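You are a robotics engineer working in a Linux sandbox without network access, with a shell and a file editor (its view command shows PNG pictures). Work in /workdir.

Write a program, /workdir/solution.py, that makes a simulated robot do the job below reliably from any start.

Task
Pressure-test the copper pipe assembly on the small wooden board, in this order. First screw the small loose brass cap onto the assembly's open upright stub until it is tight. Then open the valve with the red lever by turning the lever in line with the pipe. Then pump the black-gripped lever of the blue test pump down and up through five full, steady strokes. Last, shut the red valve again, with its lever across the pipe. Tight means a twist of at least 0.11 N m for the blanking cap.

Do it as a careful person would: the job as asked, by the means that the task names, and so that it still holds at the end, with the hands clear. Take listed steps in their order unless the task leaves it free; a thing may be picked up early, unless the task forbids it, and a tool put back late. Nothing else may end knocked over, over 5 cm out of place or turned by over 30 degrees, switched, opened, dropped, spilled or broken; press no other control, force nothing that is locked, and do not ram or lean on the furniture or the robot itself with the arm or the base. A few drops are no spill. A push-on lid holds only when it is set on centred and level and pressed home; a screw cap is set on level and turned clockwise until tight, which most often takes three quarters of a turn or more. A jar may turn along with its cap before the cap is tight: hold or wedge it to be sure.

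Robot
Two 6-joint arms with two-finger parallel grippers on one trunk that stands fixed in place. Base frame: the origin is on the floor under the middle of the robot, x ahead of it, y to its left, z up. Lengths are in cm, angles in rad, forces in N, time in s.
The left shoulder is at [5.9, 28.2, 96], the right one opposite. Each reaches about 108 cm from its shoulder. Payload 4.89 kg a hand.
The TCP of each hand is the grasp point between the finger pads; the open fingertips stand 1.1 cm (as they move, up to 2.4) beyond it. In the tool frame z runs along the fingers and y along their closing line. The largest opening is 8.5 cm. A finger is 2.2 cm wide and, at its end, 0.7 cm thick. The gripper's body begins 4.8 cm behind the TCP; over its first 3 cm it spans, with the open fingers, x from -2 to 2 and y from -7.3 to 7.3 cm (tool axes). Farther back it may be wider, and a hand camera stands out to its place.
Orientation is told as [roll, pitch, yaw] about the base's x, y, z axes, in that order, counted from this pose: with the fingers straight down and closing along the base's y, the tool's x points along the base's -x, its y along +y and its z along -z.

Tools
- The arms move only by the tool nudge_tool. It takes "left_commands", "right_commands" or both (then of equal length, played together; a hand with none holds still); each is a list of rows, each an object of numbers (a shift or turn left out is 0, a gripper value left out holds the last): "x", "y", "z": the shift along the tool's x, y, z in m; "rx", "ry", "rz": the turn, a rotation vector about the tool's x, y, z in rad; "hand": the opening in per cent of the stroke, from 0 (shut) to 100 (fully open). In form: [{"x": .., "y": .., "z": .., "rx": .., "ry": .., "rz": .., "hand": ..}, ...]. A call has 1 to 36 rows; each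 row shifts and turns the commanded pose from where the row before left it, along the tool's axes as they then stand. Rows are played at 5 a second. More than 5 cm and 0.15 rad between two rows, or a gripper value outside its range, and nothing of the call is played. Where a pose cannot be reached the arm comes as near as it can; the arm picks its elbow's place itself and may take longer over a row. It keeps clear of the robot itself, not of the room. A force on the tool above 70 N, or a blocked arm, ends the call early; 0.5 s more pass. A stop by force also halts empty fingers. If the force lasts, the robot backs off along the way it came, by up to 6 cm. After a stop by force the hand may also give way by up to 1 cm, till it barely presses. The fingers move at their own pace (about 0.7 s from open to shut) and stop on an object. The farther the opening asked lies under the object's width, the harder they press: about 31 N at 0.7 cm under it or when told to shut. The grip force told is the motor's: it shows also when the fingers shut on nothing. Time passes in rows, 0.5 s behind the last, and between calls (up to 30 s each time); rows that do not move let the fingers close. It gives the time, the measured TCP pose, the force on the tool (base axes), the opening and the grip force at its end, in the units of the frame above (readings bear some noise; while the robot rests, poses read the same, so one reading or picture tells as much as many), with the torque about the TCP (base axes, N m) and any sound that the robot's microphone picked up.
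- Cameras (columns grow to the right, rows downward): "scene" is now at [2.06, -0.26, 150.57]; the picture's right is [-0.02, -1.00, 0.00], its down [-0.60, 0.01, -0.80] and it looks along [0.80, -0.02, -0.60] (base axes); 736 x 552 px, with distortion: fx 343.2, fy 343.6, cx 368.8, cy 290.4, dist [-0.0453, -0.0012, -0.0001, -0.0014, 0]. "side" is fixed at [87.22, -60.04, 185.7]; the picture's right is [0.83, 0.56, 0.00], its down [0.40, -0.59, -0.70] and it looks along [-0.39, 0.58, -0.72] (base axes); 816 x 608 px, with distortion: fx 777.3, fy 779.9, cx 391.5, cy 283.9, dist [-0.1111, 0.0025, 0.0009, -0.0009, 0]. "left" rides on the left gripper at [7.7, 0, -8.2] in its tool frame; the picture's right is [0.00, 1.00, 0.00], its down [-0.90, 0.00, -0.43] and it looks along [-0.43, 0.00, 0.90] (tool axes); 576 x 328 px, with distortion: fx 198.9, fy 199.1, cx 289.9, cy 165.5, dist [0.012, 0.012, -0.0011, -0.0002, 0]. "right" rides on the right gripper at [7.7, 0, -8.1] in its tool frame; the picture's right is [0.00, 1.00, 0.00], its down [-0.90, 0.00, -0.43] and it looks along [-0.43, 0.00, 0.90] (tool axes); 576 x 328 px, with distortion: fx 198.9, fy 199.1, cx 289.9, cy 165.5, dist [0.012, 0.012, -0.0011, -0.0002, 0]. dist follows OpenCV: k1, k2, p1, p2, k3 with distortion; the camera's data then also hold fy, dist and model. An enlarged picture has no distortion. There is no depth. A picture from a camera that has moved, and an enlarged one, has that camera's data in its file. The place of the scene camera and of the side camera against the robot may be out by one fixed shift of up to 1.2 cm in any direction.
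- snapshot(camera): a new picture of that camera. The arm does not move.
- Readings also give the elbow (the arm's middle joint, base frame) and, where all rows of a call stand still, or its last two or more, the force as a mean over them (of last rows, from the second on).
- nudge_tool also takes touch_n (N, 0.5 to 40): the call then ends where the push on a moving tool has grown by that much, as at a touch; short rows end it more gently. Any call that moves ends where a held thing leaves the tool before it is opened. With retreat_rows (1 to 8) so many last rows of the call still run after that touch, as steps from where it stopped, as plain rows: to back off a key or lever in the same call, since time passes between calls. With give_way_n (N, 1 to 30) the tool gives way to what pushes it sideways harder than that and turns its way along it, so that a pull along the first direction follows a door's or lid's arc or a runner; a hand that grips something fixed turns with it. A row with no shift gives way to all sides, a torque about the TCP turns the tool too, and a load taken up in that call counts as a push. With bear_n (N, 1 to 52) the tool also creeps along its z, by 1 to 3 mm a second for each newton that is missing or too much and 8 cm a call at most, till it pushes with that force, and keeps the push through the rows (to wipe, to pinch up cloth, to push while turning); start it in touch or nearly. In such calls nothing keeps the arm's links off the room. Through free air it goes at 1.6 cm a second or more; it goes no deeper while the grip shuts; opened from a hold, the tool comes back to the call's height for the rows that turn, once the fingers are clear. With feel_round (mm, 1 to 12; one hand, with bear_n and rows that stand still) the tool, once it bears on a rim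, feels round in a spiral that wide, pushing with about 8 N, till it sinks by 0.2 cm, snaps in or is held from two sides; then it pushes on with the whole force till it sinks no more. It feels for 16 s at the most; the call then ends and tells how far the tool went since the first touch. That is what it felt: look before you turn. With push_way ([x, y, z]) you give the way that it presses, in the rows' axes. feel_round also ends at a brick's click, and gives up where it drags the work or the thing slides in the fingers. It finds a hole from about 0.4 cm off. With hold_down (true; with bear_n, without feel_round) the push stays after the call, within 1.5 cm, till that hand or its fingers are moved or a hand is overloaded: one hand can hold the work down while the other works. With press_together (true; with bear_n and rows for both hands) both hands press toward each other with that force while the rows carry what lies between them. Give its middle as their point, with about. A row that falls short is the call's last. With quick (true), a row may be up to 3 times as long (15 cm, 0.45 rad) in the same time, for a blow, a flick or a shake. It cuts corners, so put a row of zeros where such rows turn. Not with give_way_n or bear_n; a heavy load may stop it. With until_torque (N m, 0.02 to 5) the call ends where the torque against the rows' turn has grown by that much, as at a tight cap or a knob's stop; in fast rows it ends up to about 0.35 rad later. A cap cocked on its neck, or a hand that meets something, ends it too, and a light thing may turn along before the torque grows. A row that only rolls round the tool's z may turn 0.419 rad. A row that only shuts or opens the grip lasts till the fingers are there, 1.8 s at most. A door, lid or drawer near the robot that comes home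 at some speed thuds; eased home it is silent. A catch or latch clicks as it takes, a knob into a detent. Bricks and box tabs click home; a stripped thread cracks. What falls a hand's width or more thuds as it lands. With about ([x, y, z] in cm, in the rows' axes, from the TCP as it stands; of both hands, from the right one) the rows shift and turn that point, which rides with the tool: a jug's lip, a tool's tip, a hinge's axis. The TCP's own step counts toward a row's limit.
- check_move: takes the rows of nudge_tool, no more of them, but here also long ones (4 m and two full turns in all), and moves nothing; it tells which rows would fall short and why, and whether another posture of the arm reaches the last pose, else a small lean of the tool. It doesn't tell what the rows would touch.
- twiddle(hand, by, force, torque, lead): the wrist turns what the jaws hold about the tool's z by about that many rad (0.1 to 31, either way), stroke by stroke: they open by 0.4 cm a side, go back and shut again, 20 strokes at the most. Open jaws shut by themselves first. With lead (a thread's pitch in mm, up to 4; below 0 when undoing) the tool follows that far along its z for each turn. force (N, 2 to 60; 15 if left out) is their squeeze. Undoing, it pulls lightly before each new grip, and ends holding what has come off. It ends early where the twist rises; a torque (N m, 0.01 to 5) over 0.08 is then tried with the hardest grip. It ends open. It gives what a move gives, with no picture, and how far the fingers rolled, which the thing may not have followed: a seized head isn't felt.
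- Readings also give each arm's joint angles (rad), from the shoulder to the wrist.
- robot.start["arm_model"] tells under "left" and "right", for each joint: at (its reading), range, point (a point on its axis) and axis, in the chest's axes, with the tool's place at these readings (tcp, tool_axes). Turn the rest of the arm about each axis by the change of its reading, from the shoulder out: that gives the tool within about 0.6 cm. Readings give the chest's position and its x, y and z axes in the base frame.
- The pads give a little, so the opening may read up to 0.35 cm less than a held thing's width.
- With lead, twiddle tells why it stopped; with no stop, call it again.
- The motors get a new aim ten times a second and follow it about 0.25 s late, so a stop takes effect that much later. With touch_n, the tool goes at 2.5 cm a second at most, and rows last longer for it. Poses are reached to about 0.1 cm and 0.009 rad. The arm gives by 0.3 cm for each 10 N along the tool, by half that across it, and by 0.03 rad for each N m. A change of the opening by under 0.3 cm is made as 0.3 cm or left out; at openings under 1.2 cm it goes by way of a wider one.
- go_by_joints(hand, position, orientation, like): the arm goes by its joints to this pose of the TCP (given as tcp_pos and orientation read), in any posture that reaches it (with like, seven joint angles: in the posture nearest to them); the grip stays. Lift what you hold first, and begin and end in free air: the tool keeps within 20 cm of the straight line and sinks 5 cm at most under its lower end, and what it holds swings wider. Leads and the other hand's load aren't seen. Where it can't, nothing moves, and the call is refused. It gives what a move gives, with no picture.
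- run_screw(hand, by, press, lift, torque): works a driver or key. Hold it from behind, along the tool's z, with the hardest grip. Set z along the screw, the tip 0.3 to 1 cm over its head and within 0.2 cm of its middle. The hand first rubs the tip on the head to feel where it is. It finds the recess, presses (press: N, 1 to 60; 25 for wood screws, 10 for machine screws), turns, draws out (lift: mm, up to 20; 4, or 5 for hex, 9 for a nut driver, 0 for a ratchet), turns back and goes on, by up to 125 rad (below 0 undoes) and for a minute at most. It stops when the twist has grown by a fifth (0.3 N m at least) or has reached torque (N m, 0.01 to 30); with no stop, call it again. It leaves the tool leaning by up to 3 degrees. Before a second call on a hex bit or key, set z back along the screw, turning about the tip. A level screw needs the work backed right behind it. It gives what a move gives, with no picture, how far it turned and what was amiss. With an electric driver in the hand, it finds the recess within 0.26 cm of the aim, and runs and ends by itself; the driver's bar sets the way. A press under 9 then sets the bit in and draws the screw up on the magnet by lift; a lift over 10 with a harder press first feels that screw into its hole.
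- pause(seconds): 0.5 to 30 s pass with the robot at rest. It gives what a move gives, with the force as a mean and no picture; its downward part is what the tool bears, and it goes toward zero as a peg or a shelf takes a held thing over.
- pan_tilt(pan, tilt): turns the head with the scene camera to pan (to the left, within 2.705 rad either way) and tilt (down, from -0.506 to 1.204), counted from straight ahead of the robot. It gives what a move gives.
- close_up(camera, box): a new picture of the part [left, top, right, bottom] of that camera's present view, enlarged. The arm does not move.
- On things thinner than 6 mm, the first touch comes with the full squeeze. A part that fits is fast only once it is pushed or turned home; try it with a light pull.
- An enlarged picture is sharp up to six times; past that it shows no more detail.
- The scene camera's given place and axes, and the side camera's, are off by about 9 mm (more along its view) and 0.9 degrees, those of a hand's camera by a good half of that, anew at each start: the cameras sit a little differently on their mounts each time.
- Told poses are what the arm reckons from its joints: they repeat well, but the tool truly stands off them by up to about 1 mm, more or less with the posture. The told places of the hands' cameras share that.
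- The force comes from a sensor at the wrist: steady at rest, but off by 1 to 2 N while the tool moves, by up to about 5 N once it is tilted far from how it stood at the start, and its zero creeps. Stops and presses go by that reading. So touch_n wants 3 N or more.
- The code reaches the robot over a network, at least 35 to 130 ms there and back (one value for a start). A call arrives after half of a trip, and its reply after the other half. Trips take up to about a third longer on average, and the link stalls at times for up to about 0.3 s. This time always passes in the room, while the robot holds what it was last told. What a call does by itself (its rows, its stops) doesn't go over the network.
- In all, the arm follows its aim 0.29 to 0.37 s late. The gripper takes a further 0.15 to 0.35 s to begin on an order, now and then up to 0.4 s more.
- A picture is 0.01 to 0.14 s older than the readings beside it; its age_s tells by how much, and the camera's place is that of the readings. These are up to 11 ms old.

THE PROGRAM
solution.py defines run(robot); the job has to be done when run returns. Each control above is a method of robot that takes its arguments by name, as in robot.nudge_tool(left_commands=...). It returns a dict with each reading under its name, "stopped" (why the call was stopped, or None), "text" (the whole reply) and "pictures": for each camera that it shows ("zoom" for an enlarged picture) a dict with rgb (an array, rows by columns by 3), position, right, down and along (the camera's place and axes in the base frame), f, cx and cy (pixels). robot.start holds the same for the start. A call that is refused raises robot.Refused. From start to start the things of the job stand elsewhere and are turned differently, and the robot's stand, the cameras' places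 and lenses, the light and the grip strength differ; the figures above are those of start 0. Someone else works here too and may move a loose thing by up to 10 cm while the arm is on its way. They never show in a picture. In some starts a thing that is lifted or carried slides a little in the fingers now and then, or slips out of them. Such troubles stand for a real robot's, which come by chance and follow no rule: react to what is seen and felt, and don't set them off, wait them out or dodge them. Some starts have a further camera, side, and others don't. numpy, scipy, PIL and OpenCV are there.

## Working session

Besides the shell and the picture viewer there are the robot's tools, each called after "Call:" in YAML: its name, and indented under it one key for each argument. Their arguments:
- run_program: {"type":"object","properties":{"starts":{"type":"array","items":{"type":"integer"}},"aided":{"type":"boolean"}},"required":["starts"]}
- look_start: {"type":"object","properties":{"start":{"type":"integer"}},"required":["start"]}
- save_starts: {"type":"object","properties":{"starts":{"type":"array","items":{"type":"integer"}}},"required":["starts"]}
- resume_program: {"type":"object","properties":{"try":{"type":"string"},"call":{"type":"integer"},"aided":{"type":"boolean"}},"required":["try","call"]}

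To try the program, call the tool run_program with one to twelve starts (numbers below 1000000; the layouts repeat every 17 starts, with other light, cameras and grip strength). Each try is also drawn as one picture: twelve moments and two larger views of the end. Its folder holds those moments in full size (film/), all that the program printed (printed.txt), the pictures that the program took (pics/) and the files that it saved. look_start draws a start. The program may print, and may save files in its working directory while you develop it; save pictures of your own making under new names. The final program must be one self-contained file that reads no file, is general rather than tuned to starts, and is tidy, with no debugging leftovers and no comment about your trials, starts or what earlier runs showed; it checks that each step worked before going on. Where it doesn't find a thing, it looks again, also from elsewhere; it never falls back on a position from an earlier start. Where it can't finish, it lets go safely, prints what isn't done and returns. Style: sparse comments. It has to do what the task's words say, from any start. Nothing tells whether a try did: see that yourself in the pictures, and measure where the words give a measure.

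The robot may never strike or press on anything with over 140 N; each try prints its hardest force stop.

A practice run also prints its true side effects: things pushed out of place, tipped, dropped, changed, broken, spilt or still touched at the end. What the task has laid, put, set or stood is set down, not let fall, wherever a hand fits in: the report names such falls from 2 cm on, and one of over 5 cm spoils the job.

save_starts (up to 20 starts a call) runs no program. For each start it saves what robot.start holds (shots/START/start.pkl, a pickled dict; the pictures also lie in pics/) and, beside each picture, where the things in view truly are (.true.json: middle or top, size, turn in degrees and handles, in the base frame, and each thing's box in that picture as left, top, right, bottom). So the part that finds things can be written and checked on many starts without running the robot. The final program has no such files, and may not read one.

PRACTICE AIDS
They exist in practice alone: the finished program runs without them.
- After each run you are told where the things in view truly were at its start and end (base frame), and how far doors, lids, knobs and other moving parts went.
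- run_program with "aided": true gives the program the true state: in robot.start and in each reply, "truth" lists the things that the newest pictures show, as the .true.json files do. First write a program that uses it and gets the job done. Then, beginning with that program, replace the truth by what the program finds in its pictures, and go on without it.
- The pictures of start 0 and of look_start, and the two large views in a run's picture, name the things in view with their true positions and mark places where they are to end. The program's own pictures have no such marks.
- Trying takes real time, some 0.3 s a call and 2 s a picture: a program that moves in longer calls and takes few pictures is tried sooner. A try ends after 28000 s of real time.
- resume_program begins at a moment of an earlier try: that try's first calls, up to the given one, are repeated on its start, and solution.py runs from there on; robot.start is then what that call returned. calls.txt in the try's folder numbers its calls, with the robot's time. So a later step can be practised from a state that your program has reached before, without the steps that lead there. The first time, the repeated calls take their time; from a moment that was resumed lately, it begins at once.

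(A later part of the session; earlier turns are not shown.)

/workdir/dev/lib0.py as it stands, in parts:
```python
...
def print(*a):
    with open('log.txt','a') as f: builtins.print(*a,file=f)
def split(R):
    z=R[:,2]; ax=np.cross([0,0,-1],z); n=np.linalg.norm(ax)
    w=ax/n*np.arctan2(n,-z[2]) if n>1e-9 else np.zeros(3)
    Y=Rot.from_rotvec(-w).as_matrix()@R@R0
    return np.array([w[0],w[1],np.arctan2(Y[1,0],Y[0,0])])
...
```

Call:
run_program:
  starts: [5001,5002,5003,5004,5005,5006,5007,5008,5009,5010,5011,5012]

```text
start 5001: the program ran to its end; ended at 225 s after 140 calls; force stops 0; side effects: none; picture: runs/028_start5001/film.png
truly, at the start (base frame, cm): test manifold middle [79.0, 6.5, 95.5], turned -90.0 degrees; test line valve middle [76.7, -2.0, 98.1], turned to 0.0 degrees (shut 0.0, open 90.0); test pump lever middle [76.3, -35.0, 121.9], turned to -0.0 degrees (shut 0.0, open 30.0)
truly, at the end (base frame, cm): test manifold middle [79.0, 6.5, 95.5], turned -90.0 degrees; test line valve middle [76.7, -2.0, 98.1], turned to -0.0 degrees (shut 0.0, open 90.0); test pump lever middle [76.3, -35.0, 121.9], turned to -0.0 degrees (shut 0.0, open 30.0)
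truly, parts that move: test line valve turns from 0 (shut) to 90 (open) degrees: 0 at the start, 0 to 90 on the way, -0 at the end; test pump lever turns from 0 (shut) to 30 (open) degrees: -0 at the start, -0 to 30 on the way, -0 at the end; release valve turns from 0 (shut) to 90 (open) degrees: 0 at the start, 0 to 0 on the way, 0 at the end; pipe bender lever turns from 0 (shut) to 130 (open) degrees: 0 at the start, 0 to 0 on the way, 0 at the end; spanners drawer slides from 0 (shut) to 360 (open) mm: 0 at the start, 0 to 0 on the way, 0 at the end
Done: find the assembly and the pump.
The cap bears a twist of 0.41 N m.
Done: screw the cap on tight.
Done: open the red valve.
Done: pump five strokes.
Done: shut the red valve.

start 5002: the program ran to its end; ended at 218 s after 140 calls; force stops 0; side effects: none; picture: runs/028_start5002/film.png
truly, at the start (base frame, cm): test manifold middle [79.0, 16.5, 95.5], turned -90.0 degrees; test line valve middle [76.7, 8.0, 98.1], turned to 0.0 degrees (shut 0.0, open 90.0); test pump lever middle [76.3, -25.0, 121.9], turned to -0.0 degrees (shut 0.0, open 30.0)
truly, at the end (base frame, cm): test manifold middle [79.0, 16.5, 95.5], turned -90.0 degrees; test line valve middle [76.7, 8.0, 98.1], turned to -0.0 degrees (shut 0.0, open 90.0); test pump lever middle [76.3, -25.0, 121.9], turned to -0.0 degrees (shut 0.0, open 30.0)
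truly, parts that move: test line valve turns from 0 (shut) to 90 (open) degrees: 0 at the start, 0 to 90 on the way, -0 at the end; test pump lever turns from 0 (shut) to 30 (open) degrees: -0 at the start, -0 to 30 on the way, -0 at the end; release valve turns from 0 (shut) to 90 (open) degrees: 0 at the start, 0 to 0 on the way, 0 at the end; pipe bender lever turns from 0 (shut) to 130 (open) degrees: 0 at the start, 0 to 0 on the way, 0 at the end; spanners drawer slides from 0 (shut) to 360 (open) mm: 0 at the start, 0 to 0 on the way, 0 at the end
Done: find the assembly and the pump.
The cap bears a twist of 0.47 N m.
Done: screw the cap on tight.
Done: open the red valve.
Done: pump five strokes.
Done: shut the red valve.

start 5003: the program ran to its end; ended at 208 s after 140 calls; force stops 0; side effects: none; picture: runs/028_start5003/film.png
truly, at the start (base frame, cm): test manifold middle [74.0, 11.5, 95.5], turned -90.0 degrees; test line valve middle [71.7, 3.0, 98.1], turned to 0.0 degrees (shut 0.0, open 90.0); test pump lever middle [71.3, -30.0, 121.9], turned to -0.0 degrees (shut 0.0, open 30.0)
truly, at the end (base frame, cm): test manifold middle [74.0, 11.5, 95.5], turned -90.0 degrees; test line valve middle [71.7, 3.0, 98.1], turned to -0.0 degrees (shut 0.0, open 90.0); test pump lever middle [71.3, -30.0, 121.9], turned to -0.0 degrees (shut 0.0, open 30.0)
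truly, parts that move: test line valve turns from 0 (shut) to 90 (open) degrees: 0 at the start, 0 to 90 on the way, -0 at the end; test pump lever turns from 0 (shut) to 30 (open) degrees: -0 at the start, -0 to 30 on the way, -0 at the end; release valve turns from 0 (shut) to 90 (open) degrees: 0 at the start, 0 to 0 on the way, 0 at the end; pipe bender lever turns from 0 (shut) to 130 (open) degrees: 0 at the start, 0 to 0 on the way, 0 at the end; spanners drawer slides from 0 (shut) to 360 (open) mm: 0 at the start, 0 to 0 on the way, 0 at the end
Done: find the assembly and the pump.
The cap bears a twist of 0.45 N m.
Done: screw the cap on tight.
Done: open the red valve.
Done: pump five strokes.
Done: shut the red valve.

start 5004: the program ran to its end; ended at 211 s after 140 calls; force stops 0; side effects: none; picture: runs/028_start5004/film.png
truly, at the start (base frame, cm): test manifold middle [74.0, 11.5, 95.5], turned -90.0 degrees; test line valve middle [71.7, 3.0, 98.1], turned to 0.0 degrees (shut 0.0, open 90.0); test pump lever middle [71.3, -30.0, 121.9], turned to -0.0 degrees (shut 0.0, open 30.0); pipe bender lever middle [65.6, 43.1, 96.7], turned to 0.0 degrees (shut 0.0, open 130.0); release valve middle [70.0, 10.6, 98.1], turned to 0.0 degrees (shut 0.0, open 90.0); blanking cap middle [61.0, 10.0, 91.2], turned 180.0 degrees
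truly, at the end (base frame, cm): test manifold middle [74.0, 11.5, 95.5], turned -90.0 degrees; test line valve middle [71.7, 3.0, 98.1], turned to -0.0 degrees (shut 0.0, open 90.0); test pump lever middle [71.3, -30.0, 121.9], turned to -0.0 degrees (shut 0.0, open 30.0)
truly, parts that move: test line valve turns from 0 (shut) to 90 (open) degrees: 0 at the start, 0 to 90 on the way, -0 at the end; test pump lever turns from 0 (shut) to 30 (open) degrees: -0 at the start, -0 to 30 on the way, -0 at the end; pipe bender lever turns from 0 (shut) to 130 (open) degrees: 0 at the start, 0 to 0 on the way, 0 at the end; release valve turns from 0 (shut) to 90 (open) degrees: 0 at the start, 0 to 0 on the way, 0 at the end; spanners drawer slides from 0 (shut) to 360 (open) mm: 0 at the start, 0 to 0 on the way, 0 at the end
Done: find the assembly and the pump.
The cap bears a twist of 0.46 N m.
Done: screw the cap on tight.
Done: open the red valve.
Done: pump five strokes.
Done: shut the red valve.

start 5005: the program ran to its end; ended at 210 s after 140 calls; force stops 0; side effects: none; picture: runs/028_start5005/film.png
truly, at the start (base frame, cm): test manifold middle [74.0, 11.5, 95.5], turned -90.0 degrees; test line valve middle [71.7, 3.0, 98.1], turned to 0.0 degrees (shut 0.0, open 90.0); test pump lever middle [71.3, -30.0, 121.9], turned to -0.0 degrees (shut 0.0, open 30.0)
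truly, at the end (base frame, cm): test manifold middle [74.0, 11.5, 95.5], turned -90.0 degrees; test line valve middle [71.7, 3.0, 98.1], turned to -0.0 degrees (shut 0.0, open 90.0); test pump lever middle [71.3, -30.0, 121.9], turned to -0.0 degrees (shut 0.0, open 30.0)
truly, parts that move: test line valve turns from 0 (shut) to 90 (open) degrees: 0 at the start, 0 to 90 on the way, -0 at the end; test pump lever turns from 0 (shut) to 30 (open) degrees: -0 at the start, -0 to 30 on the way, -0 at the end; release valve turns from 0 (shut) to 90 (open) degrees: 0 at the start, 0 to 0 on the way, 0 at the end; pipe bender lever turns from 0 (shut) to 130 (open) degrees: 0 at the start, 0 to 0 on the way, 0 at the end; last length of the copper pipe turns from 0 (shut) to 45 (open) degrees: -0 at the start, -0 to -0 on the way, -0 at the end; third length of the copper pipe turns from 0 (shut) to 45 (open) degrees: -0 at the start, -0 to -0 on the way, -0 at the end; spanners drawer slides from 0 (shut) to 360 (open) mm: 0 at the start, 0 to 0 on the way, 0 at the end; second length of the copper pipe turns from 0 (shut) to 45 (open) degrees: -0 at the start, -0 to -0 on the way, -0 at the end
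Done: find the assembly and the pump.
The cap bears a twist of 0.41 N m.
Done: screw the cap on tight.
Done: open the red valve.
Done: pump five strokes.
Done: shut the red valve.

start 5006: the program ran to its end; ended at 220 s after 140 calls; force stops 0; side effects: none; picture: runs/028_start5006/film.png
truly, at the start (base frame, cm): test manifold middle [79.0, 6.5, 95.5], turned -90.0 degrees; test line valve middle [76.7, -2.0, 98.1], turned to 0.0 degrees (shut 0.0, open 90.0); test pump lever middle [76.3, -35.0, 121.9], turned to -0.0 degrees (shut 0.0, open 30.0)
truly, at the end (base frame, cm): test manifold middle [79.0, 6.5, 95.5], turned -90.0 degrees; test line valve middle [76.7, -2.0, 98.1], turned to -0.0 degrees (shut 0.0, open 90.0); test pump lever middle [76.3, -35.0, 121.9], turned to -0.0 degrees (shut 0.0, open 30.0)
truly, parts that move: test line valve turns from 0 (shut) to 90 (open) degrees: 0 at the start, 0 to 90 on the way, -0 at the end; test pump lever turns from 0 (shut) to 30 (open) degrees: -0 at the start, -0 to 30 on the way, -0 at the end; release valve turns from 0 (shut) to 90 (open) degrees: 0 at the start, 0 to 0 on the way, 0 at the end; pipe bender lever turns from 0 (shut) to 130 (open) degrees: 0 at the start, 0 to 0 on the way, 0 at the end; last length of the copper pipe turns from 0 (shut) to 45 (open) degrees: -0 at the start, -0 to -0 on the way, -0 at the end; spanners drawer slides from 0 (shut) to 360 (open) mm: 0 at the start, 0 to 0 on the way, 0 at the end; third length of the copper pipe turns from 0 (shut) to 45 (open) degrees: -0 at the start, -0 to -0 on the way, -0 at the end; second length of the copper pipe turns from 0 (shut) to 45 (open) degrees: -0 at the start, -0 to -0 on the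 way, -0 at the end
Done: find the assembly and the pump.
The cap bears a twist of 0.49 N m.
Done: screw the cap on tight.
Done: open the red valve.
Done: pump five strokes.
Done: shut the red valve.

start 5007: the program ran to its end; ended at 213 s after 140 calls; force stops 0; side effects: none; picture: runs/028_start5007/film.png
truly, at the start (base frame, cm): test manifold middle [74.0, 11.5, 95.5], turned -90.0 degrees; test line valve middle [71.7, 3.0, 98.1], turned to 0.0 degrees (shut 0.0, open 90.0); test pump lever middle [71.3, -30.0, 121.9], turned to -0.0 degrees (shut 0.0, open 30.0); pipe bender lever middle [65.6, 43.1, 96.7], turned to 0.0 degrees (shut 0.0, open 130.0); release valve middle [70.0, 10.6, 98.1], turned to 0.0 degrees (shut 0.0, open 90.0); blanking cap middle [61.0, 10.0, 91.2], turned 180.0 degrees; last length of the copper pipe middle [60.0, 50.0, 90.5], turned to -0.0 degrees (shut 0.0, open 45.0); third length of the copper pipe middle [60.0, 56.7, 90.5], turned to 0.0 degrees (shut 0.0, open 45.0)
truly, at the end (base frame, cm): test manifold middle [74.0, 11.5, 95.5], turned -90.0 degrees; test line valve middle [71.7, 3.0, 98.1], turned to -0.0 degrees (shut 0.0, open 90.0); test pump lever middle [71.3, -30.0, 121.9], turned to -0.0 degrees (shut 0.0, open 30.0)
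truly, parts that move: test line valve turns from 0 (shut) to 90 (open) degrees: 0 at the start, 0 to 90 on the way, -0 at the end; test pump lever turns from 0 (shut) to 30 (open) degrees: -0 at the start, -0 to 30 on the way, -0 at the end; pipe bender lever turns from 0 (shut) to 130 (open) degrees: 0 at the start, 0 to 0 on the way, 0 at the end; release valve turns from 0 (shut) to 90 (open) degrees: 0 at the start, 0 to 0 on the way, 0 at the end; last length of the copper pipe turns from 0 (shut) to 45 (open) degrees: -0 at the start, -0 to -0 on the way, -0 at the end; third length of the copper pipe turns from 0 (shut) to 45 (open) degrees: 0 at the start, 0 to 0 on the way, 0 at the end; spanners drawer slides from 0 (shut) to 360 (open) mm: 0 at the start, 0 to 0 on the way, 0 at the end; second length of the copper pipe turns from 0 (shut) to 45 (open) degrees: -0 at the start, -0 to -0 on the way, -0 at the end
Done: find the assembly and the pump.
The cap bears a twist of 0.61 N m.
Done: screw the cap on tight.
Done: open the red valve.
Done: pump five strokes.
Done: shut the red valve.

start 5008: the program ran to its end; ended at 212 s after 140 calls; force stops 0; side effects: none; picture: runs/028_start5008/film.png
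truly, at the start (base frame, cm): test manifold middle [74.0, 11.5, 95.5], turned -90.0 degrees; test line valve middle [71.7, 3.0, 98.1], turned to 0.0 degrees (shut 0.0, open 90.0); test pump lever middle [71.3, -30.0, 121.9], turned to -0.0 degrees (shut 0.0, open 30.0); pipe bender lever middle [65.6, 43.1, 96.7], turned to 0.0 degrees (shut 0.0, open 130.0); last length of the copper pipe middle [60.0, 38.9, 90.5], turned to -0.0 degrees (shut 0.0, open 45.0); release valve middle [70.0, 10.6, 98.1], turned to 0.0 degrees (shut 0.0, open 90.0); third length of the copper pipe middle [60.0, 45.6, 90.5], turned to -0.0 degrees (shut 0.0, open 45.0); blanking cap middle [61.0, 10.0, 91.2], turned 180.0 degrees; second length of the copper pipe middle [60.0, 47.5, 90.5], turned to -0.0 degrees (shut 0.0, open 45.0); first length of the copper pipe middle [60.0, 49.3, 90.5], turned to 0.0 degrees (shut 0.0, open 45.0)
truly, at the end (base frame, cm): test manifold middle [74.0, 11.5, 95.5], turned -90.0 degrees; test line valve middle [71.7, 3.0, 98.1], turned to -0.0 degrees (shut 0.0, open 90.0); test pump lever middle [71.3, -30.0, 121.9], turned to -0.0 degrees (shut 0.0, open 30.0)
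truly, parts that move: test line valve turns from 0 (shut) to 90 (open) degrees: 0 at the start, 0 to 90 on the way, -0 at the end; test pump lever turns from 0 (shut) to 30 (open) degrees: -0 at the start, -0 to 30 on the way, -0 at the end; pipe bender lever turns from 0 (shut) to 130 (open) degrees: 0 at the start, 0 to 0 on the way, 0 at the end; last length of the copper pipe turns from 0 (shut) to 45 (open) degrees: -0 at the start, -0 to -0 on the way, -0 at the end; release valve turns from 0 (shut) to 90 (open) degrees: 0 at the start, 0 to 0 on the way, 0 at the end; third length of the copper pipe turns from 0 (shut) to 45 (open) degrees: -0 at the start, -0 to -0 on the way, -0 at the end; second length of the copper pipe turns from 0 (shut) to 45 (open) degrees: -0 at the start, -0 to -0 on the way, -0 at the end; first length of the copper pipe turns from 0 (shut) to 45 (open) degrees: 0 at the start, 0 to 0 on the way, 0 at the end
Done: find the assembly and the pump.
The cap bears a twist of 0.51 N m.
Done: screw the cap on tight.
Done: open the red valve.
Done: pump five strokes.
Done: shut the red valve.

start 5009: the program ran to its end; ended at 270 s after 178 calls; force stops 0; side effects: none; picture: runs/028_start5009/film.png
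truly, at the start (base frame, cm): test manifold middle [79.0, 11.5, 95.5], turned -90.0 degrees; test line valve middle [76.7, 3.0, 98.1], turned to 0.0 degrees (shut 0.0, open 90.0); test pump lever middle [76.3, -30.0, 121.9], turned to -0.0 degrees (shut 0.0, open 30.0); pipe bender lever middle [70.6, 43.1, 96.7], turned to 0.0 degrees (shut 0.0, open 130.0); release valve middle [75.0, 10.6, 98.1], turned to 0.0 degrees (shut 0.0, open 90.0); blanking cap middle [66.0, 10.0, 91.2], turned 180.0 degrees
truly, at the end (base frame, cm): test manifold middle [79.0, 11.5, 95.5], turned -90.0 degrees; test line valve middle [76.7, 3.0, 98.1], turned to -0.0 degrees (shut 0.0, open 90.0); test pump lever middle [76.3, -30.0, 121.9], turned to -0.0 degrees (shut 0.0, open 30.0)
truly, parts that move: test line valve turns from 0 (shut) to 90 (open) degrees: 0 at the start, 0 to 90 on the way, -0 at the end; test pump lever turns from 0 (shut) to 30 (open) degrees: -0 at the start, -0 to 30 on the way, -0 at the end; pipe bender lever turns from 0 (shut) to 130 (open) degrees: 0 at the start, 0 to 0 on the way, 0 at the end; release valve turns from 0 (shut) to 90 (open) degrees: 0 at the start, 0 to 0 on the way, 0 at the end; spanners drawer slides from 0 (shut) to 360 (open) mm: 0 at the start, 0 to 0 on the way, 0 at the end; last length of the copper pipe turns from 0 (shut) to 45 (open) degrees: -0 at the start, -0 to -0 on the way, -0 at the end
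Done: find the assembly and the pump.
The cap is out of the fingers.
The cap is out of the fingers.
The cap bears a twist of 0.64 N m.
Done: screw the cap on tight.
Done: open the red valve.
Done: pump five strokes.
Done: shut the red valve.

start 5010: the program ran to its end; ended at 213 s after 140 calls; force stops 0; side effects: none; picture: runs/028_start5010/film.png
truly, at the start (base frame, cm): test manifold middle [74.0, 16.5, 95.5], turned -90.0 degrees; test line valve middle [71.7, 8.0, 98.1], turned to 0.0 degrees (shut 0.0, open 90.0); test pump lever middle [71.3, -25.0, 121.9], turned to -0.0 degrees (shut 0.0, open 30.0)
truly, at the end (base frame, cm): test manifold middle [74.0, 16.5, 95.5], turned -90.0 degrees; test line valve middle [71.7, 8.0, 98.1], turned to -0.0 degrees (shut 0.0, open 90.0); test pump lever middle [71.3, -25.0, 121.9], turned to -0.0 degrees (shut 0.0, open 30.0)
truly, parts that move: test line valve turns from 0 (shut) to 90 (open) degrees: 0 at the start, 0 to 90 on the way, -0 at the end; test pump lever turns from 0 (shut) to 30 (open) degrees: -0 at the start, -0 to 30 on the way, -0 at the end; release valve turns from 0 (shut) to 90 (open) degrees: 0 at the start, 0 to 0 on the way, 0 at the end; pipe bender lever turns from 0 (shut) to 130 (open) degrees: 0 at the start, 0 to 0 on the way, 0 at the end; spanners drawer slides from 0 (shut) to 360 (open) mm: 0 at the start, 0 to 0 on the way, 0 at the end; last length of the copper pipe turns from 0 (shut) to 45 (open) degrees: -0 at the start, -0 to -0 on the way, -0 at the end
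Done: find the assembly and the pump.
The cap bears a twist of 0.45 N m.
Done: screw the cap on tight.
Done: open the red valve.
Done: pump five strokes.
Done: shut the red valve.

start 5011: the program ran to its end; ended at 275 s after 178 calls; force stops 0; side effects: none; picture: runs/028_start5011/film.png
truly, at the start (base frame, cm): test manifold middle [74.0, 11.5, 95.5], turned -90.0 degrees; test line valve middle [71.7, 3.0, 98.1], turned to 0.0 degrees (shut 0.0, open 90.0); test pump lever middle [71.3, -30.0, 121.9], turned to -0.0 degrees (shut 0.0, open 30.0)
truly, at the end (base frame, cm): test manifold middle [74.0, 11.5, 95.5], turned -90.0 degrees; test line valve middle [71.7, 3.0, 98.1], turned to -0.0 degrees (shut 0.0, open 90.0); test pump lever middle [71.3, -30.0, 121.9], turned to -0.0 degrees (shut 0.0, open 30.0)
truly, parts that move: test line valve turns from 0 (shut) to 90 (open) degrees: 0 at the start, 0 to 90 on the way, -0 at the end; test pump lever turns from 0 (shut) to 30 (open) degrees: -0 at the start, -0 to 30 on the way, -0 at the end; release valve turns from 0 (shut) to 90 (open) degrees: 0 at the start, 0 to 0 on the way, 0 at the end; last length of the copper pipe turns from 0 (shut) to 45 (open) degrees: 0 at the start, 0 to 0 on the way, 0 at the end; pipe bender lever turns from 0 (shut) to 130 (open) degrees: 0 at the start, 0 to 0 on the way, 0 at the end; third length of the copper pipe turns from 0 (shut) to 45 (open) degrees: 0 at the start, 0 to 0 on the way, 0 at the end; second length of the copper pipe turns from 0 (shut) to 45 (open) degrees: 0 at the start, 0 to 0 on the way, 0 at the end; first length of the copper pipe turns from 0 (shut) to 45 (open) degrees: 0 at the start, 0 to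 0 on the way, 0 at the end
Done: find the assembly and the pump.
The cap is out of the fingers.
The cap bears a twist of 0.50 N m.
Done: screw the cap on tight.
Done: open the red valve.
Done: pump five strokes.
Done: shut the red valve.

start 5012: the program ran to its end; ended at 215 s after 140 calls; force stops 0; side effects: none; picture: runs/028_start5012/film.png
truly, at the start (base frame, cm): test manifold middle [74.0, 6.5, 95.5], turned -90.0 degrees; test line valve middle [71.7, -2.0, 98.1], turned to 0.0 degrees (shut 0.0, open 90.0); test pump lever middle [71.3, -35.0, 121.9], turned to -0.0 degrees (shut 0.0, open 30.0); pipe bender lever middle [65.6, 38.1, 96.7], turned to 0.0 degrees (shut 0.0, open 130.0); release valve middle [70.0, 5.6, 98.1], turned to 0.0 degrees (shut 0.0, open 90.0); blanking cap middle [61.0, 5.0, 91.2], turned 180.0 degrees
truly, at the end (base frame, cm): test manifold middle [74.0, 6.5, 95.5], turned -90.0 degrees; test line valve middle [71.7, -2.0, 98.1], turned to -0.0 degrees (shut 0.0, open 90.0); test pump lever middle [71.3, -35.0, 121.9], turned to -0.0 degrees (shut 0.0, open 30.0)
truly, parts that move: test line valve turns from 0 (shut) to 90 (open) degrees: 0 at the start, 0 to 90 on the way, -0 at the end; test pump lever turns from 0 (shut) to 30 (open) degrees: -0 at the start, -0 to 30 on the way, -0 at the end; pipe bender lever turns from 0 (shut) to 130 (open) degrees: 0 at the start, 0 to 0 on the way, 0 at the end; release valve turns from 0 (shut) to 90 (open) degrees: 0 at the start, 0 to 0 on the way, 0 at the end; spanners drawer slides from 0 (shut) to 360 (open) mm: 0 at the start, 0 to 0 on the way, 0 at the end
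Done: find the assembly and the pump.
The cap bears a twist of 0.48 N m.
Done: screw the cap on tight.
Done: open the red valve.
Done: pump five strokes.
Done: shut the red valve.
```

Call:
run_program:
  starts: [5013,5014,5015,5016,5017]

```text
start 5013: the program ran to its end; ended at 222 s after 140 calls; force stops 0; side effects: none; picture: runs/029_start5013/film.png
truly, at the start (base frame, cm): test manifold middle [74.0, 6.5, 95.5], turned -90.0 degrees; test line valve middle [71.7, -2.0, 98.1], turned to 0.0 degrees (shut 0.0, open 90.0); test pump lever middle [71.3, -35.0, 121.9], turned to -0.0 degrees (shut 0.0, open 30.0); pipe bender lever middle [65.6, 38.1, 96.7], turned to 0.0 degrees (shut 0.0, open 130.0); last length of the copper pipe middle [60.0, 31.8, 90.5], turned to -0.0 degrees (shut 0.0, open 45.0); third length of the copper pipe middle [60.0, 38.5, 90.5], turned to -0.0 degrees (shut 0.0, open 45.0); second length of the copper pipe middle [60.0, 40.4, 90.5], turned to -0.0 degrees (shut 0.0, open 45.0); first length of the copper pipe middle [60.0, 42.2, 90.5], turned to 0.0 degrees (shut 0.0, open 45.0); release valve middle [70.0, 5.6, 98.1], turned to 0.0 degrees (shut 0.0, open 90.0); blanking cap middle [61.0, 5.0, 91.2], turned 180.0 degrees; soft copper pipe middle [60.0, 52.5, 90.5], turned -90.0 degrees
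truly, at the end (base frame, cm): test manifold middle [74.0, 6.5, 95.5], turned -90.0 degrees; test line valve middle [71.7, -2.0, 98.1], turned to -0.0 degrees (shut 0.0, open 90.0); test pump lever middle [71.3, -35.0, 121.9], turned to -0.0 degrees (shut 0.0, open 30.0)
truly, parts that move: test line valve turns from 0 (shut) to 90 (open) degrees: 0 at the start, 0 to 90 on the way, -0 at the end; test pump lever turns from 0 (shut) to 30 (open) degrees: -0 at the start, -0 to 30 on the way, -0 at the end; pipe bender lever turns from 0 (shut) to 130 (open) degrees: 0 at the start, 0 to 0 on the way, 0 at the end; last length of the copper pipe turns from 0 (shut) to 45 (open) degrees: -0 at the start, -0 to -0 on the way, -0 at the end; third length of the copper pipe turns from 0 (shut) to 45 (open) degrees: -0 at the start, -0 to -0 on the way, -0 at the end; second length of the copper pipe turns from 0 (shut) to 45 (open) degrees: -0 at the start, -0 to -0 on the way, -0 at the end; first length of the copper pipe turns from 0 (shut) to 45 (open) degrees: 0 at the start, 0 to 0 on the way, 0 at the end; release valve turns from 0 (shut) to 90 (open) degrees: 0 at the start, 0 to 0 on the way, 0 at the end
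Done: find the assembly and the pump.
The cap bears a twist of 0.53 N m.
Done: screw the cap on tight.
Done: open the red valve.
Done: pump five strokes.
Done: shut the red valve.

start 5014: the program ran to its end; ended at 221 s after 140 calls; force stops 0; side effects: none; picture: runs/029_start5014/film.png
truly, at the start (base frame, cm): test manifold middle [74.0, 11.5, 95.5], turned -90.0 degrees; test line valve middle [71.7, 3.0, 98.1], turned to 0.0 degrees (shut 0.0, open 90.0); test pump lever middle [71.3, -30.0, 121.9], turned to -0.0 degrees (shut 0.0, open 30.0)
truly, at the end (base frame, cm): test manifold middle [74.0, 11.5, 95.5], turned -90.0 degrees; test line valve middle [71.7, 3.0, 98.1], turned to -0.0 degrees (shut 0.0, open 90.0); test pump lever middle [71.3, -30.0, 121.9], turned to -0.0 degrees (shut 0.0, open 30.0)
truly, parts that move: test line valve turns from 0 (shut) to 90 (open) degrees: 0 at the start, 0 to 90 on the way, -0 at the end; test pump lever turns from 0 (shut) to 30 (open) degrees: -0 at the start, -0 to 30 on the way, -0 at the end; release valve turns from 0 (shut) to 90 (open) degrees: 0 at the start, 0 to 0 on the way, 0 at the end; last length of the copper pipe turns from 0 (shut) to 45 (open) degrees: 0 at the start, 0 to 0 on the way, 0 at the end; pipe bender lever turns from 0 (shut) to 130 (open) degrees: 0 at the start, 0 to 0 on the way, 0 at the end; third length of the copper pipe turns from 0 (shut) to 45 (open) degrees: 0 at the start, 0 to 0 on the way, 0 at the end; second length of the copper pipe turns from 0 (shut) to 45 (open) degrees: 0 at the start, 0 to 0 on the way, 0 at the end; first length of the copper pipe turns from 0 (shut) to 45 (open) degrees: 0 at the start, 0 to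 0 on the way, 0 at the end
Done: find the assembly and the pump.
The cap bears a twist of 0.41 N m.
Done: screw the cap on tight.
Done: open the red valve.
Done: pump five strokes.
Done: shut the red valve.

start 5015: the program ran to its end; ended at 208 s after 140 calls; force stops 0; side effects: none; picture: runs/029_start5015/film.png
truly, at the start (base frame, cm): test manifold middle [74.0, 11.5, 95.5], turned -90.0 degrees; test line valve middle [71.7, 3.0, 98.1], turned to 0.0 degrees (shut 0.0, open 90.0); test pump lever middle [71.3, -30.0, 121.9], turned to -0.0 degrees (shut 0.0, open 30.0)
truly, at the end (base frame, cm): test manifold middle [74.0, 11.5, 95.5], turned -90.0 degrees; test line valve middle [71.7, 3.0, 98.1], turned to -0.0 degrees (shut 0.0, open 90.0); test pump lever middle [71.3, -30.0, 121.9], turned to -0.0 degrees (shut 0.0, open 30.0)
truly, parts that move: test line valve turns from 0 (shut) to 90 (open) degrees: 0 at the start, 0 to 90 on the way, -0 at the end; test pump lever turns from 0 (shut) to 30 (open) degrees: -0 at the start, -0 to 30 on the way, -0 at the end; release valve turns from 0 (shut) to 90 (open) degrees: 0 at the start, 0 to 0 on the way, 0 at the end; pipe bender lever turns from 0 (shut) to 130 (open) degrees: 0 at the start, 0 to 0 on the way, 0 at the end; spanners drawer slides from 0 (shut) to 360 (open) mm: 0 at the start, 0 to 0 on the way, 0 at the end; last length of the copper pipe turns from 0 (shut) to 45 (open) degrees: -0 at the start, -0 to -0 on the way, -0 at the end; third length of the copper pipe turns from 0 (shut) to 45 (open) degrees: -0 at the start, -0 to -0 on the way, -0 at the end
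Done: find the assembly and the pump.
The cap bears a twist of 0.43 N m.
Done: screw the cap on tight.
Done: open the red valve.
Done: pump five strokes.
Done: shut the red valve.

start 5016: the program ran to its end; ended at 209 s after 138 calls; force stops 0; side effects: none; picture: runs/029_start5016/film.png
truly, at the start (base frame, cm): test manifold middle [79.0, 6.5, 95.5], turned -90.0 degrees; test line valve middle [76.7, -2.0, 98.1], turned to 0.0 degrees (shut 0.0, open 90.0); test pump lever middle [76.3, -35.0, 121.9], turned to -0.0 degrees (shut 0.0, open 30.0)
truly, at the end (base frame, cm): test manifold middle [79.0, 6.5, 95.5], turned -90.0 degrees; test line valve middle [76.7, -2.0, 98.1], turned to -0.0 degrees (shut 0.0, open 90.0); test pump lever middle [76.3, -35.0, 121.9], turned to -0.0 degrees (shut 0.0, open 30.0)
truly, parts that move: test line valve turns from 0 (shut) to 90 (open) degrees: 0 at the start, 0 to 90 on the way, -0 at the end; test pump lever turns from 0 (shut) to 30 (open) degrees: -0 at the start, -0 to 30 on the way, -0 at the end; release valve turns from 0 (shut) to 90 (open) degrees: 0 at the start, 0 to 0 on the way, 0 at the end; pipe bender lever turns from 0 (shut) to 130 (open) degrees: 0 at the start, 0 to 0 on the way, 0 at the end; spanners drawer slides from 0 (shut) to 360 (open) mm: 0 at the start, 0 to 0 on the way, 0 at the end
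Done: find the assembly and the pump.
The cap bears a twist of 0.29 N m.
Done: screw the cap on tight.
Done: open the red valve.
Done: pump five strokes.
Done: shut the red valve.

start 5017: the program ran to its end; ended at 257 s after 164 calls; force stops 0; side effects: none; picture: runs/029_start5017/film.png
truly, at the start (base frame, cm): test manifold middle [74.0, 6.5, 95.5], turned -90.0 degrees; test line valve middle [71.7, -2.0, 98.1], turned to 0.0 degrees (shut 0.0, open 90.0); test pump lever middle [71.3, -35.0, 121.9], turned to -0.0 degrees (shut 0.0, open 30.0); pipe bender lever middle [65.6, 38.1, 96.7], turned to 0.0 degrees (shut 0.0, open 130.0); release valve middle [70.0, 5.6, 98.1], turned to 0.0 degrees (shut 0.0, open 90.0); blanking cap middle [61.0, 5.0, 91.2], turned 180.0 degrees
truly, at the end (base frame, cm): test manifold middle [74.0, 6.5, 95.5], turned -90.0 degrees; test line valve middle [71.7, -2.0, 98.1], turned to -0.0 degrees (shut 0.0, open 90.0); test pump lever middle [71.3, -35.0, 121.9], turned to -0.0 degrees (shut 0.0, open 30.0)
truly, parts that move: test line valve turns from 0 (shut) to 90 (open) degrees: 0 at the start, 0 to 90 on the way, -0 at the end; test pump lever turns from 0 (shut) to 30 (open) degrees: -0 at the start, -0 to 30 on the way, -0 at the end; pipe bender lever turns from 0 (shut) to 130 (open) degrees: 0 at the start, 0 to 0 on the way, 0 at the end; release valve turns from 0 (shut) to 90 (open) degrees: 0 at the start, 0 to 0 on the way, 0 at the end; spanners drawer slides from 0 (shut) to 360 (open) mm: 0 at the start, 0 to 0 on the way, 0 at the end
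Done: find the assembly and the pump.
The cap bears a twist of 0.57 N m.
Done: screw the cap on tight.
Done: open the red valve.
Done: pump five strokes.
Done: shut the red valve.
```

```bash
cd /workdir/dev; diff <(awk '{print $4}' ../runs/029_start5015/calls.txt) <(awk '{print $4}' ../runs/029_start5017/calls.txt) | tr '\n' ' '; echo
cat > fin.py <<'E'
import glob,cv2,sys,numpy as np
rows=[]
for d in sorted(glob.glob('../runs/028_*')+glob.glob('../runs/029_*')):
    z=sorted(glob.glob(d+'/pics/*zoom*.png'))
    ims=[cv2.resize(cv2.imread(f),(160,91),interpolation=cv2.INTER_AREA) for f in [z[-10],z[-8],z[-3],z[-1]]]
    cv2.putText(ims[0],d.split('start')[1],(3,14),0,.5,(255,255,255))
    rows.append(np.hstack(ims))
rows.append(rows[0]*0)
top=np.hstack([np.vstack(rows[:9]),np.vstack(rows[9:])])
z=sorted(glob.glob('../runs/029_start5017/pics/*zoom*.png'))[5:-9]; print(z)
strip=np.hstack([cv2.resize(cv2.imread(f),(1280//len(z),130),interpolation=cv2.INTER_AREA) for f in z])
cv2.imwrite('/workdir/pics/a.png',np.vstack([top,cv2.resize(strip,(1280,130))]))
E
python fin.py; md5sum ../solution.py ../runs/029_start5017/solution.py ../runs/028_start5001/solution.py
```

```text
42a43,66 > check_move > nudge_tool > nudge_tool > pause > nudge_tool > nudge_tool > nudge_tool > nudge_tool > pause > snapshot > close_up > check_move > nudge_tool > pause > nudge_tool > pause > snapshot > close_up > nudge_tool > nudge_tool > nudge_tool > pause > snapshot > close_up 
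['../runs/029_start5017/pics/033_zoom.png', '../runs/029_start5017/pics/041_zoom.png', '../runs/029_start5017/pics/049_zoom.png', '../runs/029_start5017/pics/063_zoom.png', '../runs/029_start5017/pics/071_zoom.png', '../runs/029_start5017/pics/079_zoom.png', '../runs/029_start5017/pics/113_zoom.png']
bc9e7d5abac8cb4d2f68073f6bc9ac70  ../solution.py
bc9e7d5abac8cb4d2f68073f6bc9ac70  ../runs/029_start5017/solution.py
bc9e7d5abac8cb4d2f68073f6bc9ac70  ../runs/028_start5001/solution.py
```

View /workdir/pics/a.png

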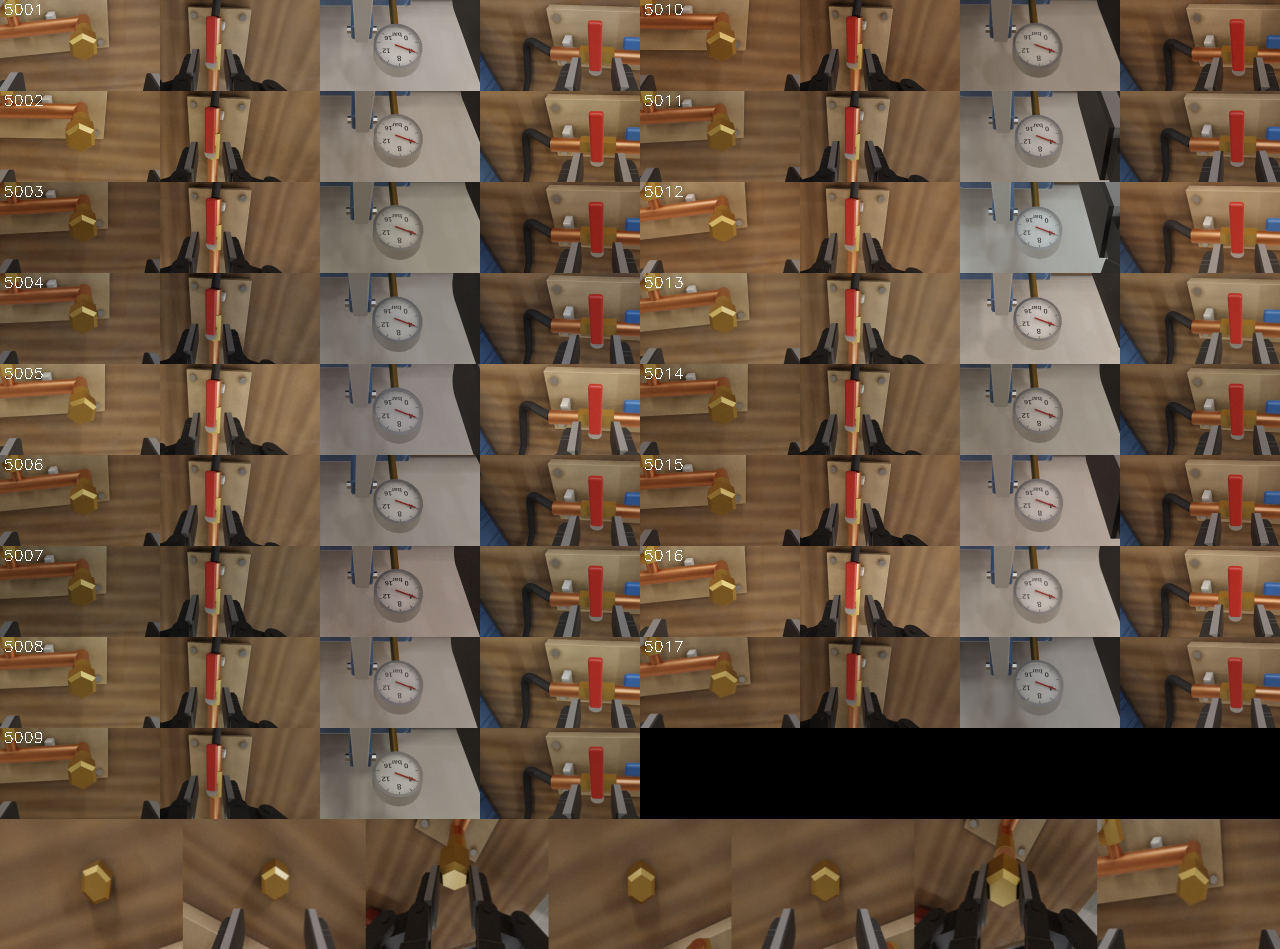

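```bash
cd /workdir; python -c "
import cv2,numpy as np
cv2.imwrite('pics/a.png',np.hstack([cv2.resize(cv2.imread(f'runs/029_start5017/pics/{n}_zoom.png'),(480,274)) for n in ('049','079')]))"; grep -h 'twist of' runs/028_*/printed.txt runs/029_*/printed.txt | sort | sed -n '1p;$p'; grep -c 'out of the fingers' runs/028_*/printed.txt runs/029_*/printed.txt | grep -v ':0'; rm -rf __pycache__
```

```text
The cap bears a twist of 0.29 N m.
The cap bears a twist of 0.64 N m.
runs/028_start5009/printed.txt:2
runs/028_start5011/printed.txt:1
```

View /workdir/pics/a.png

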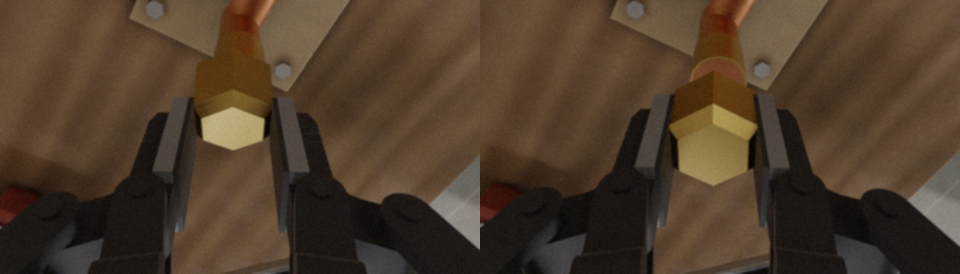

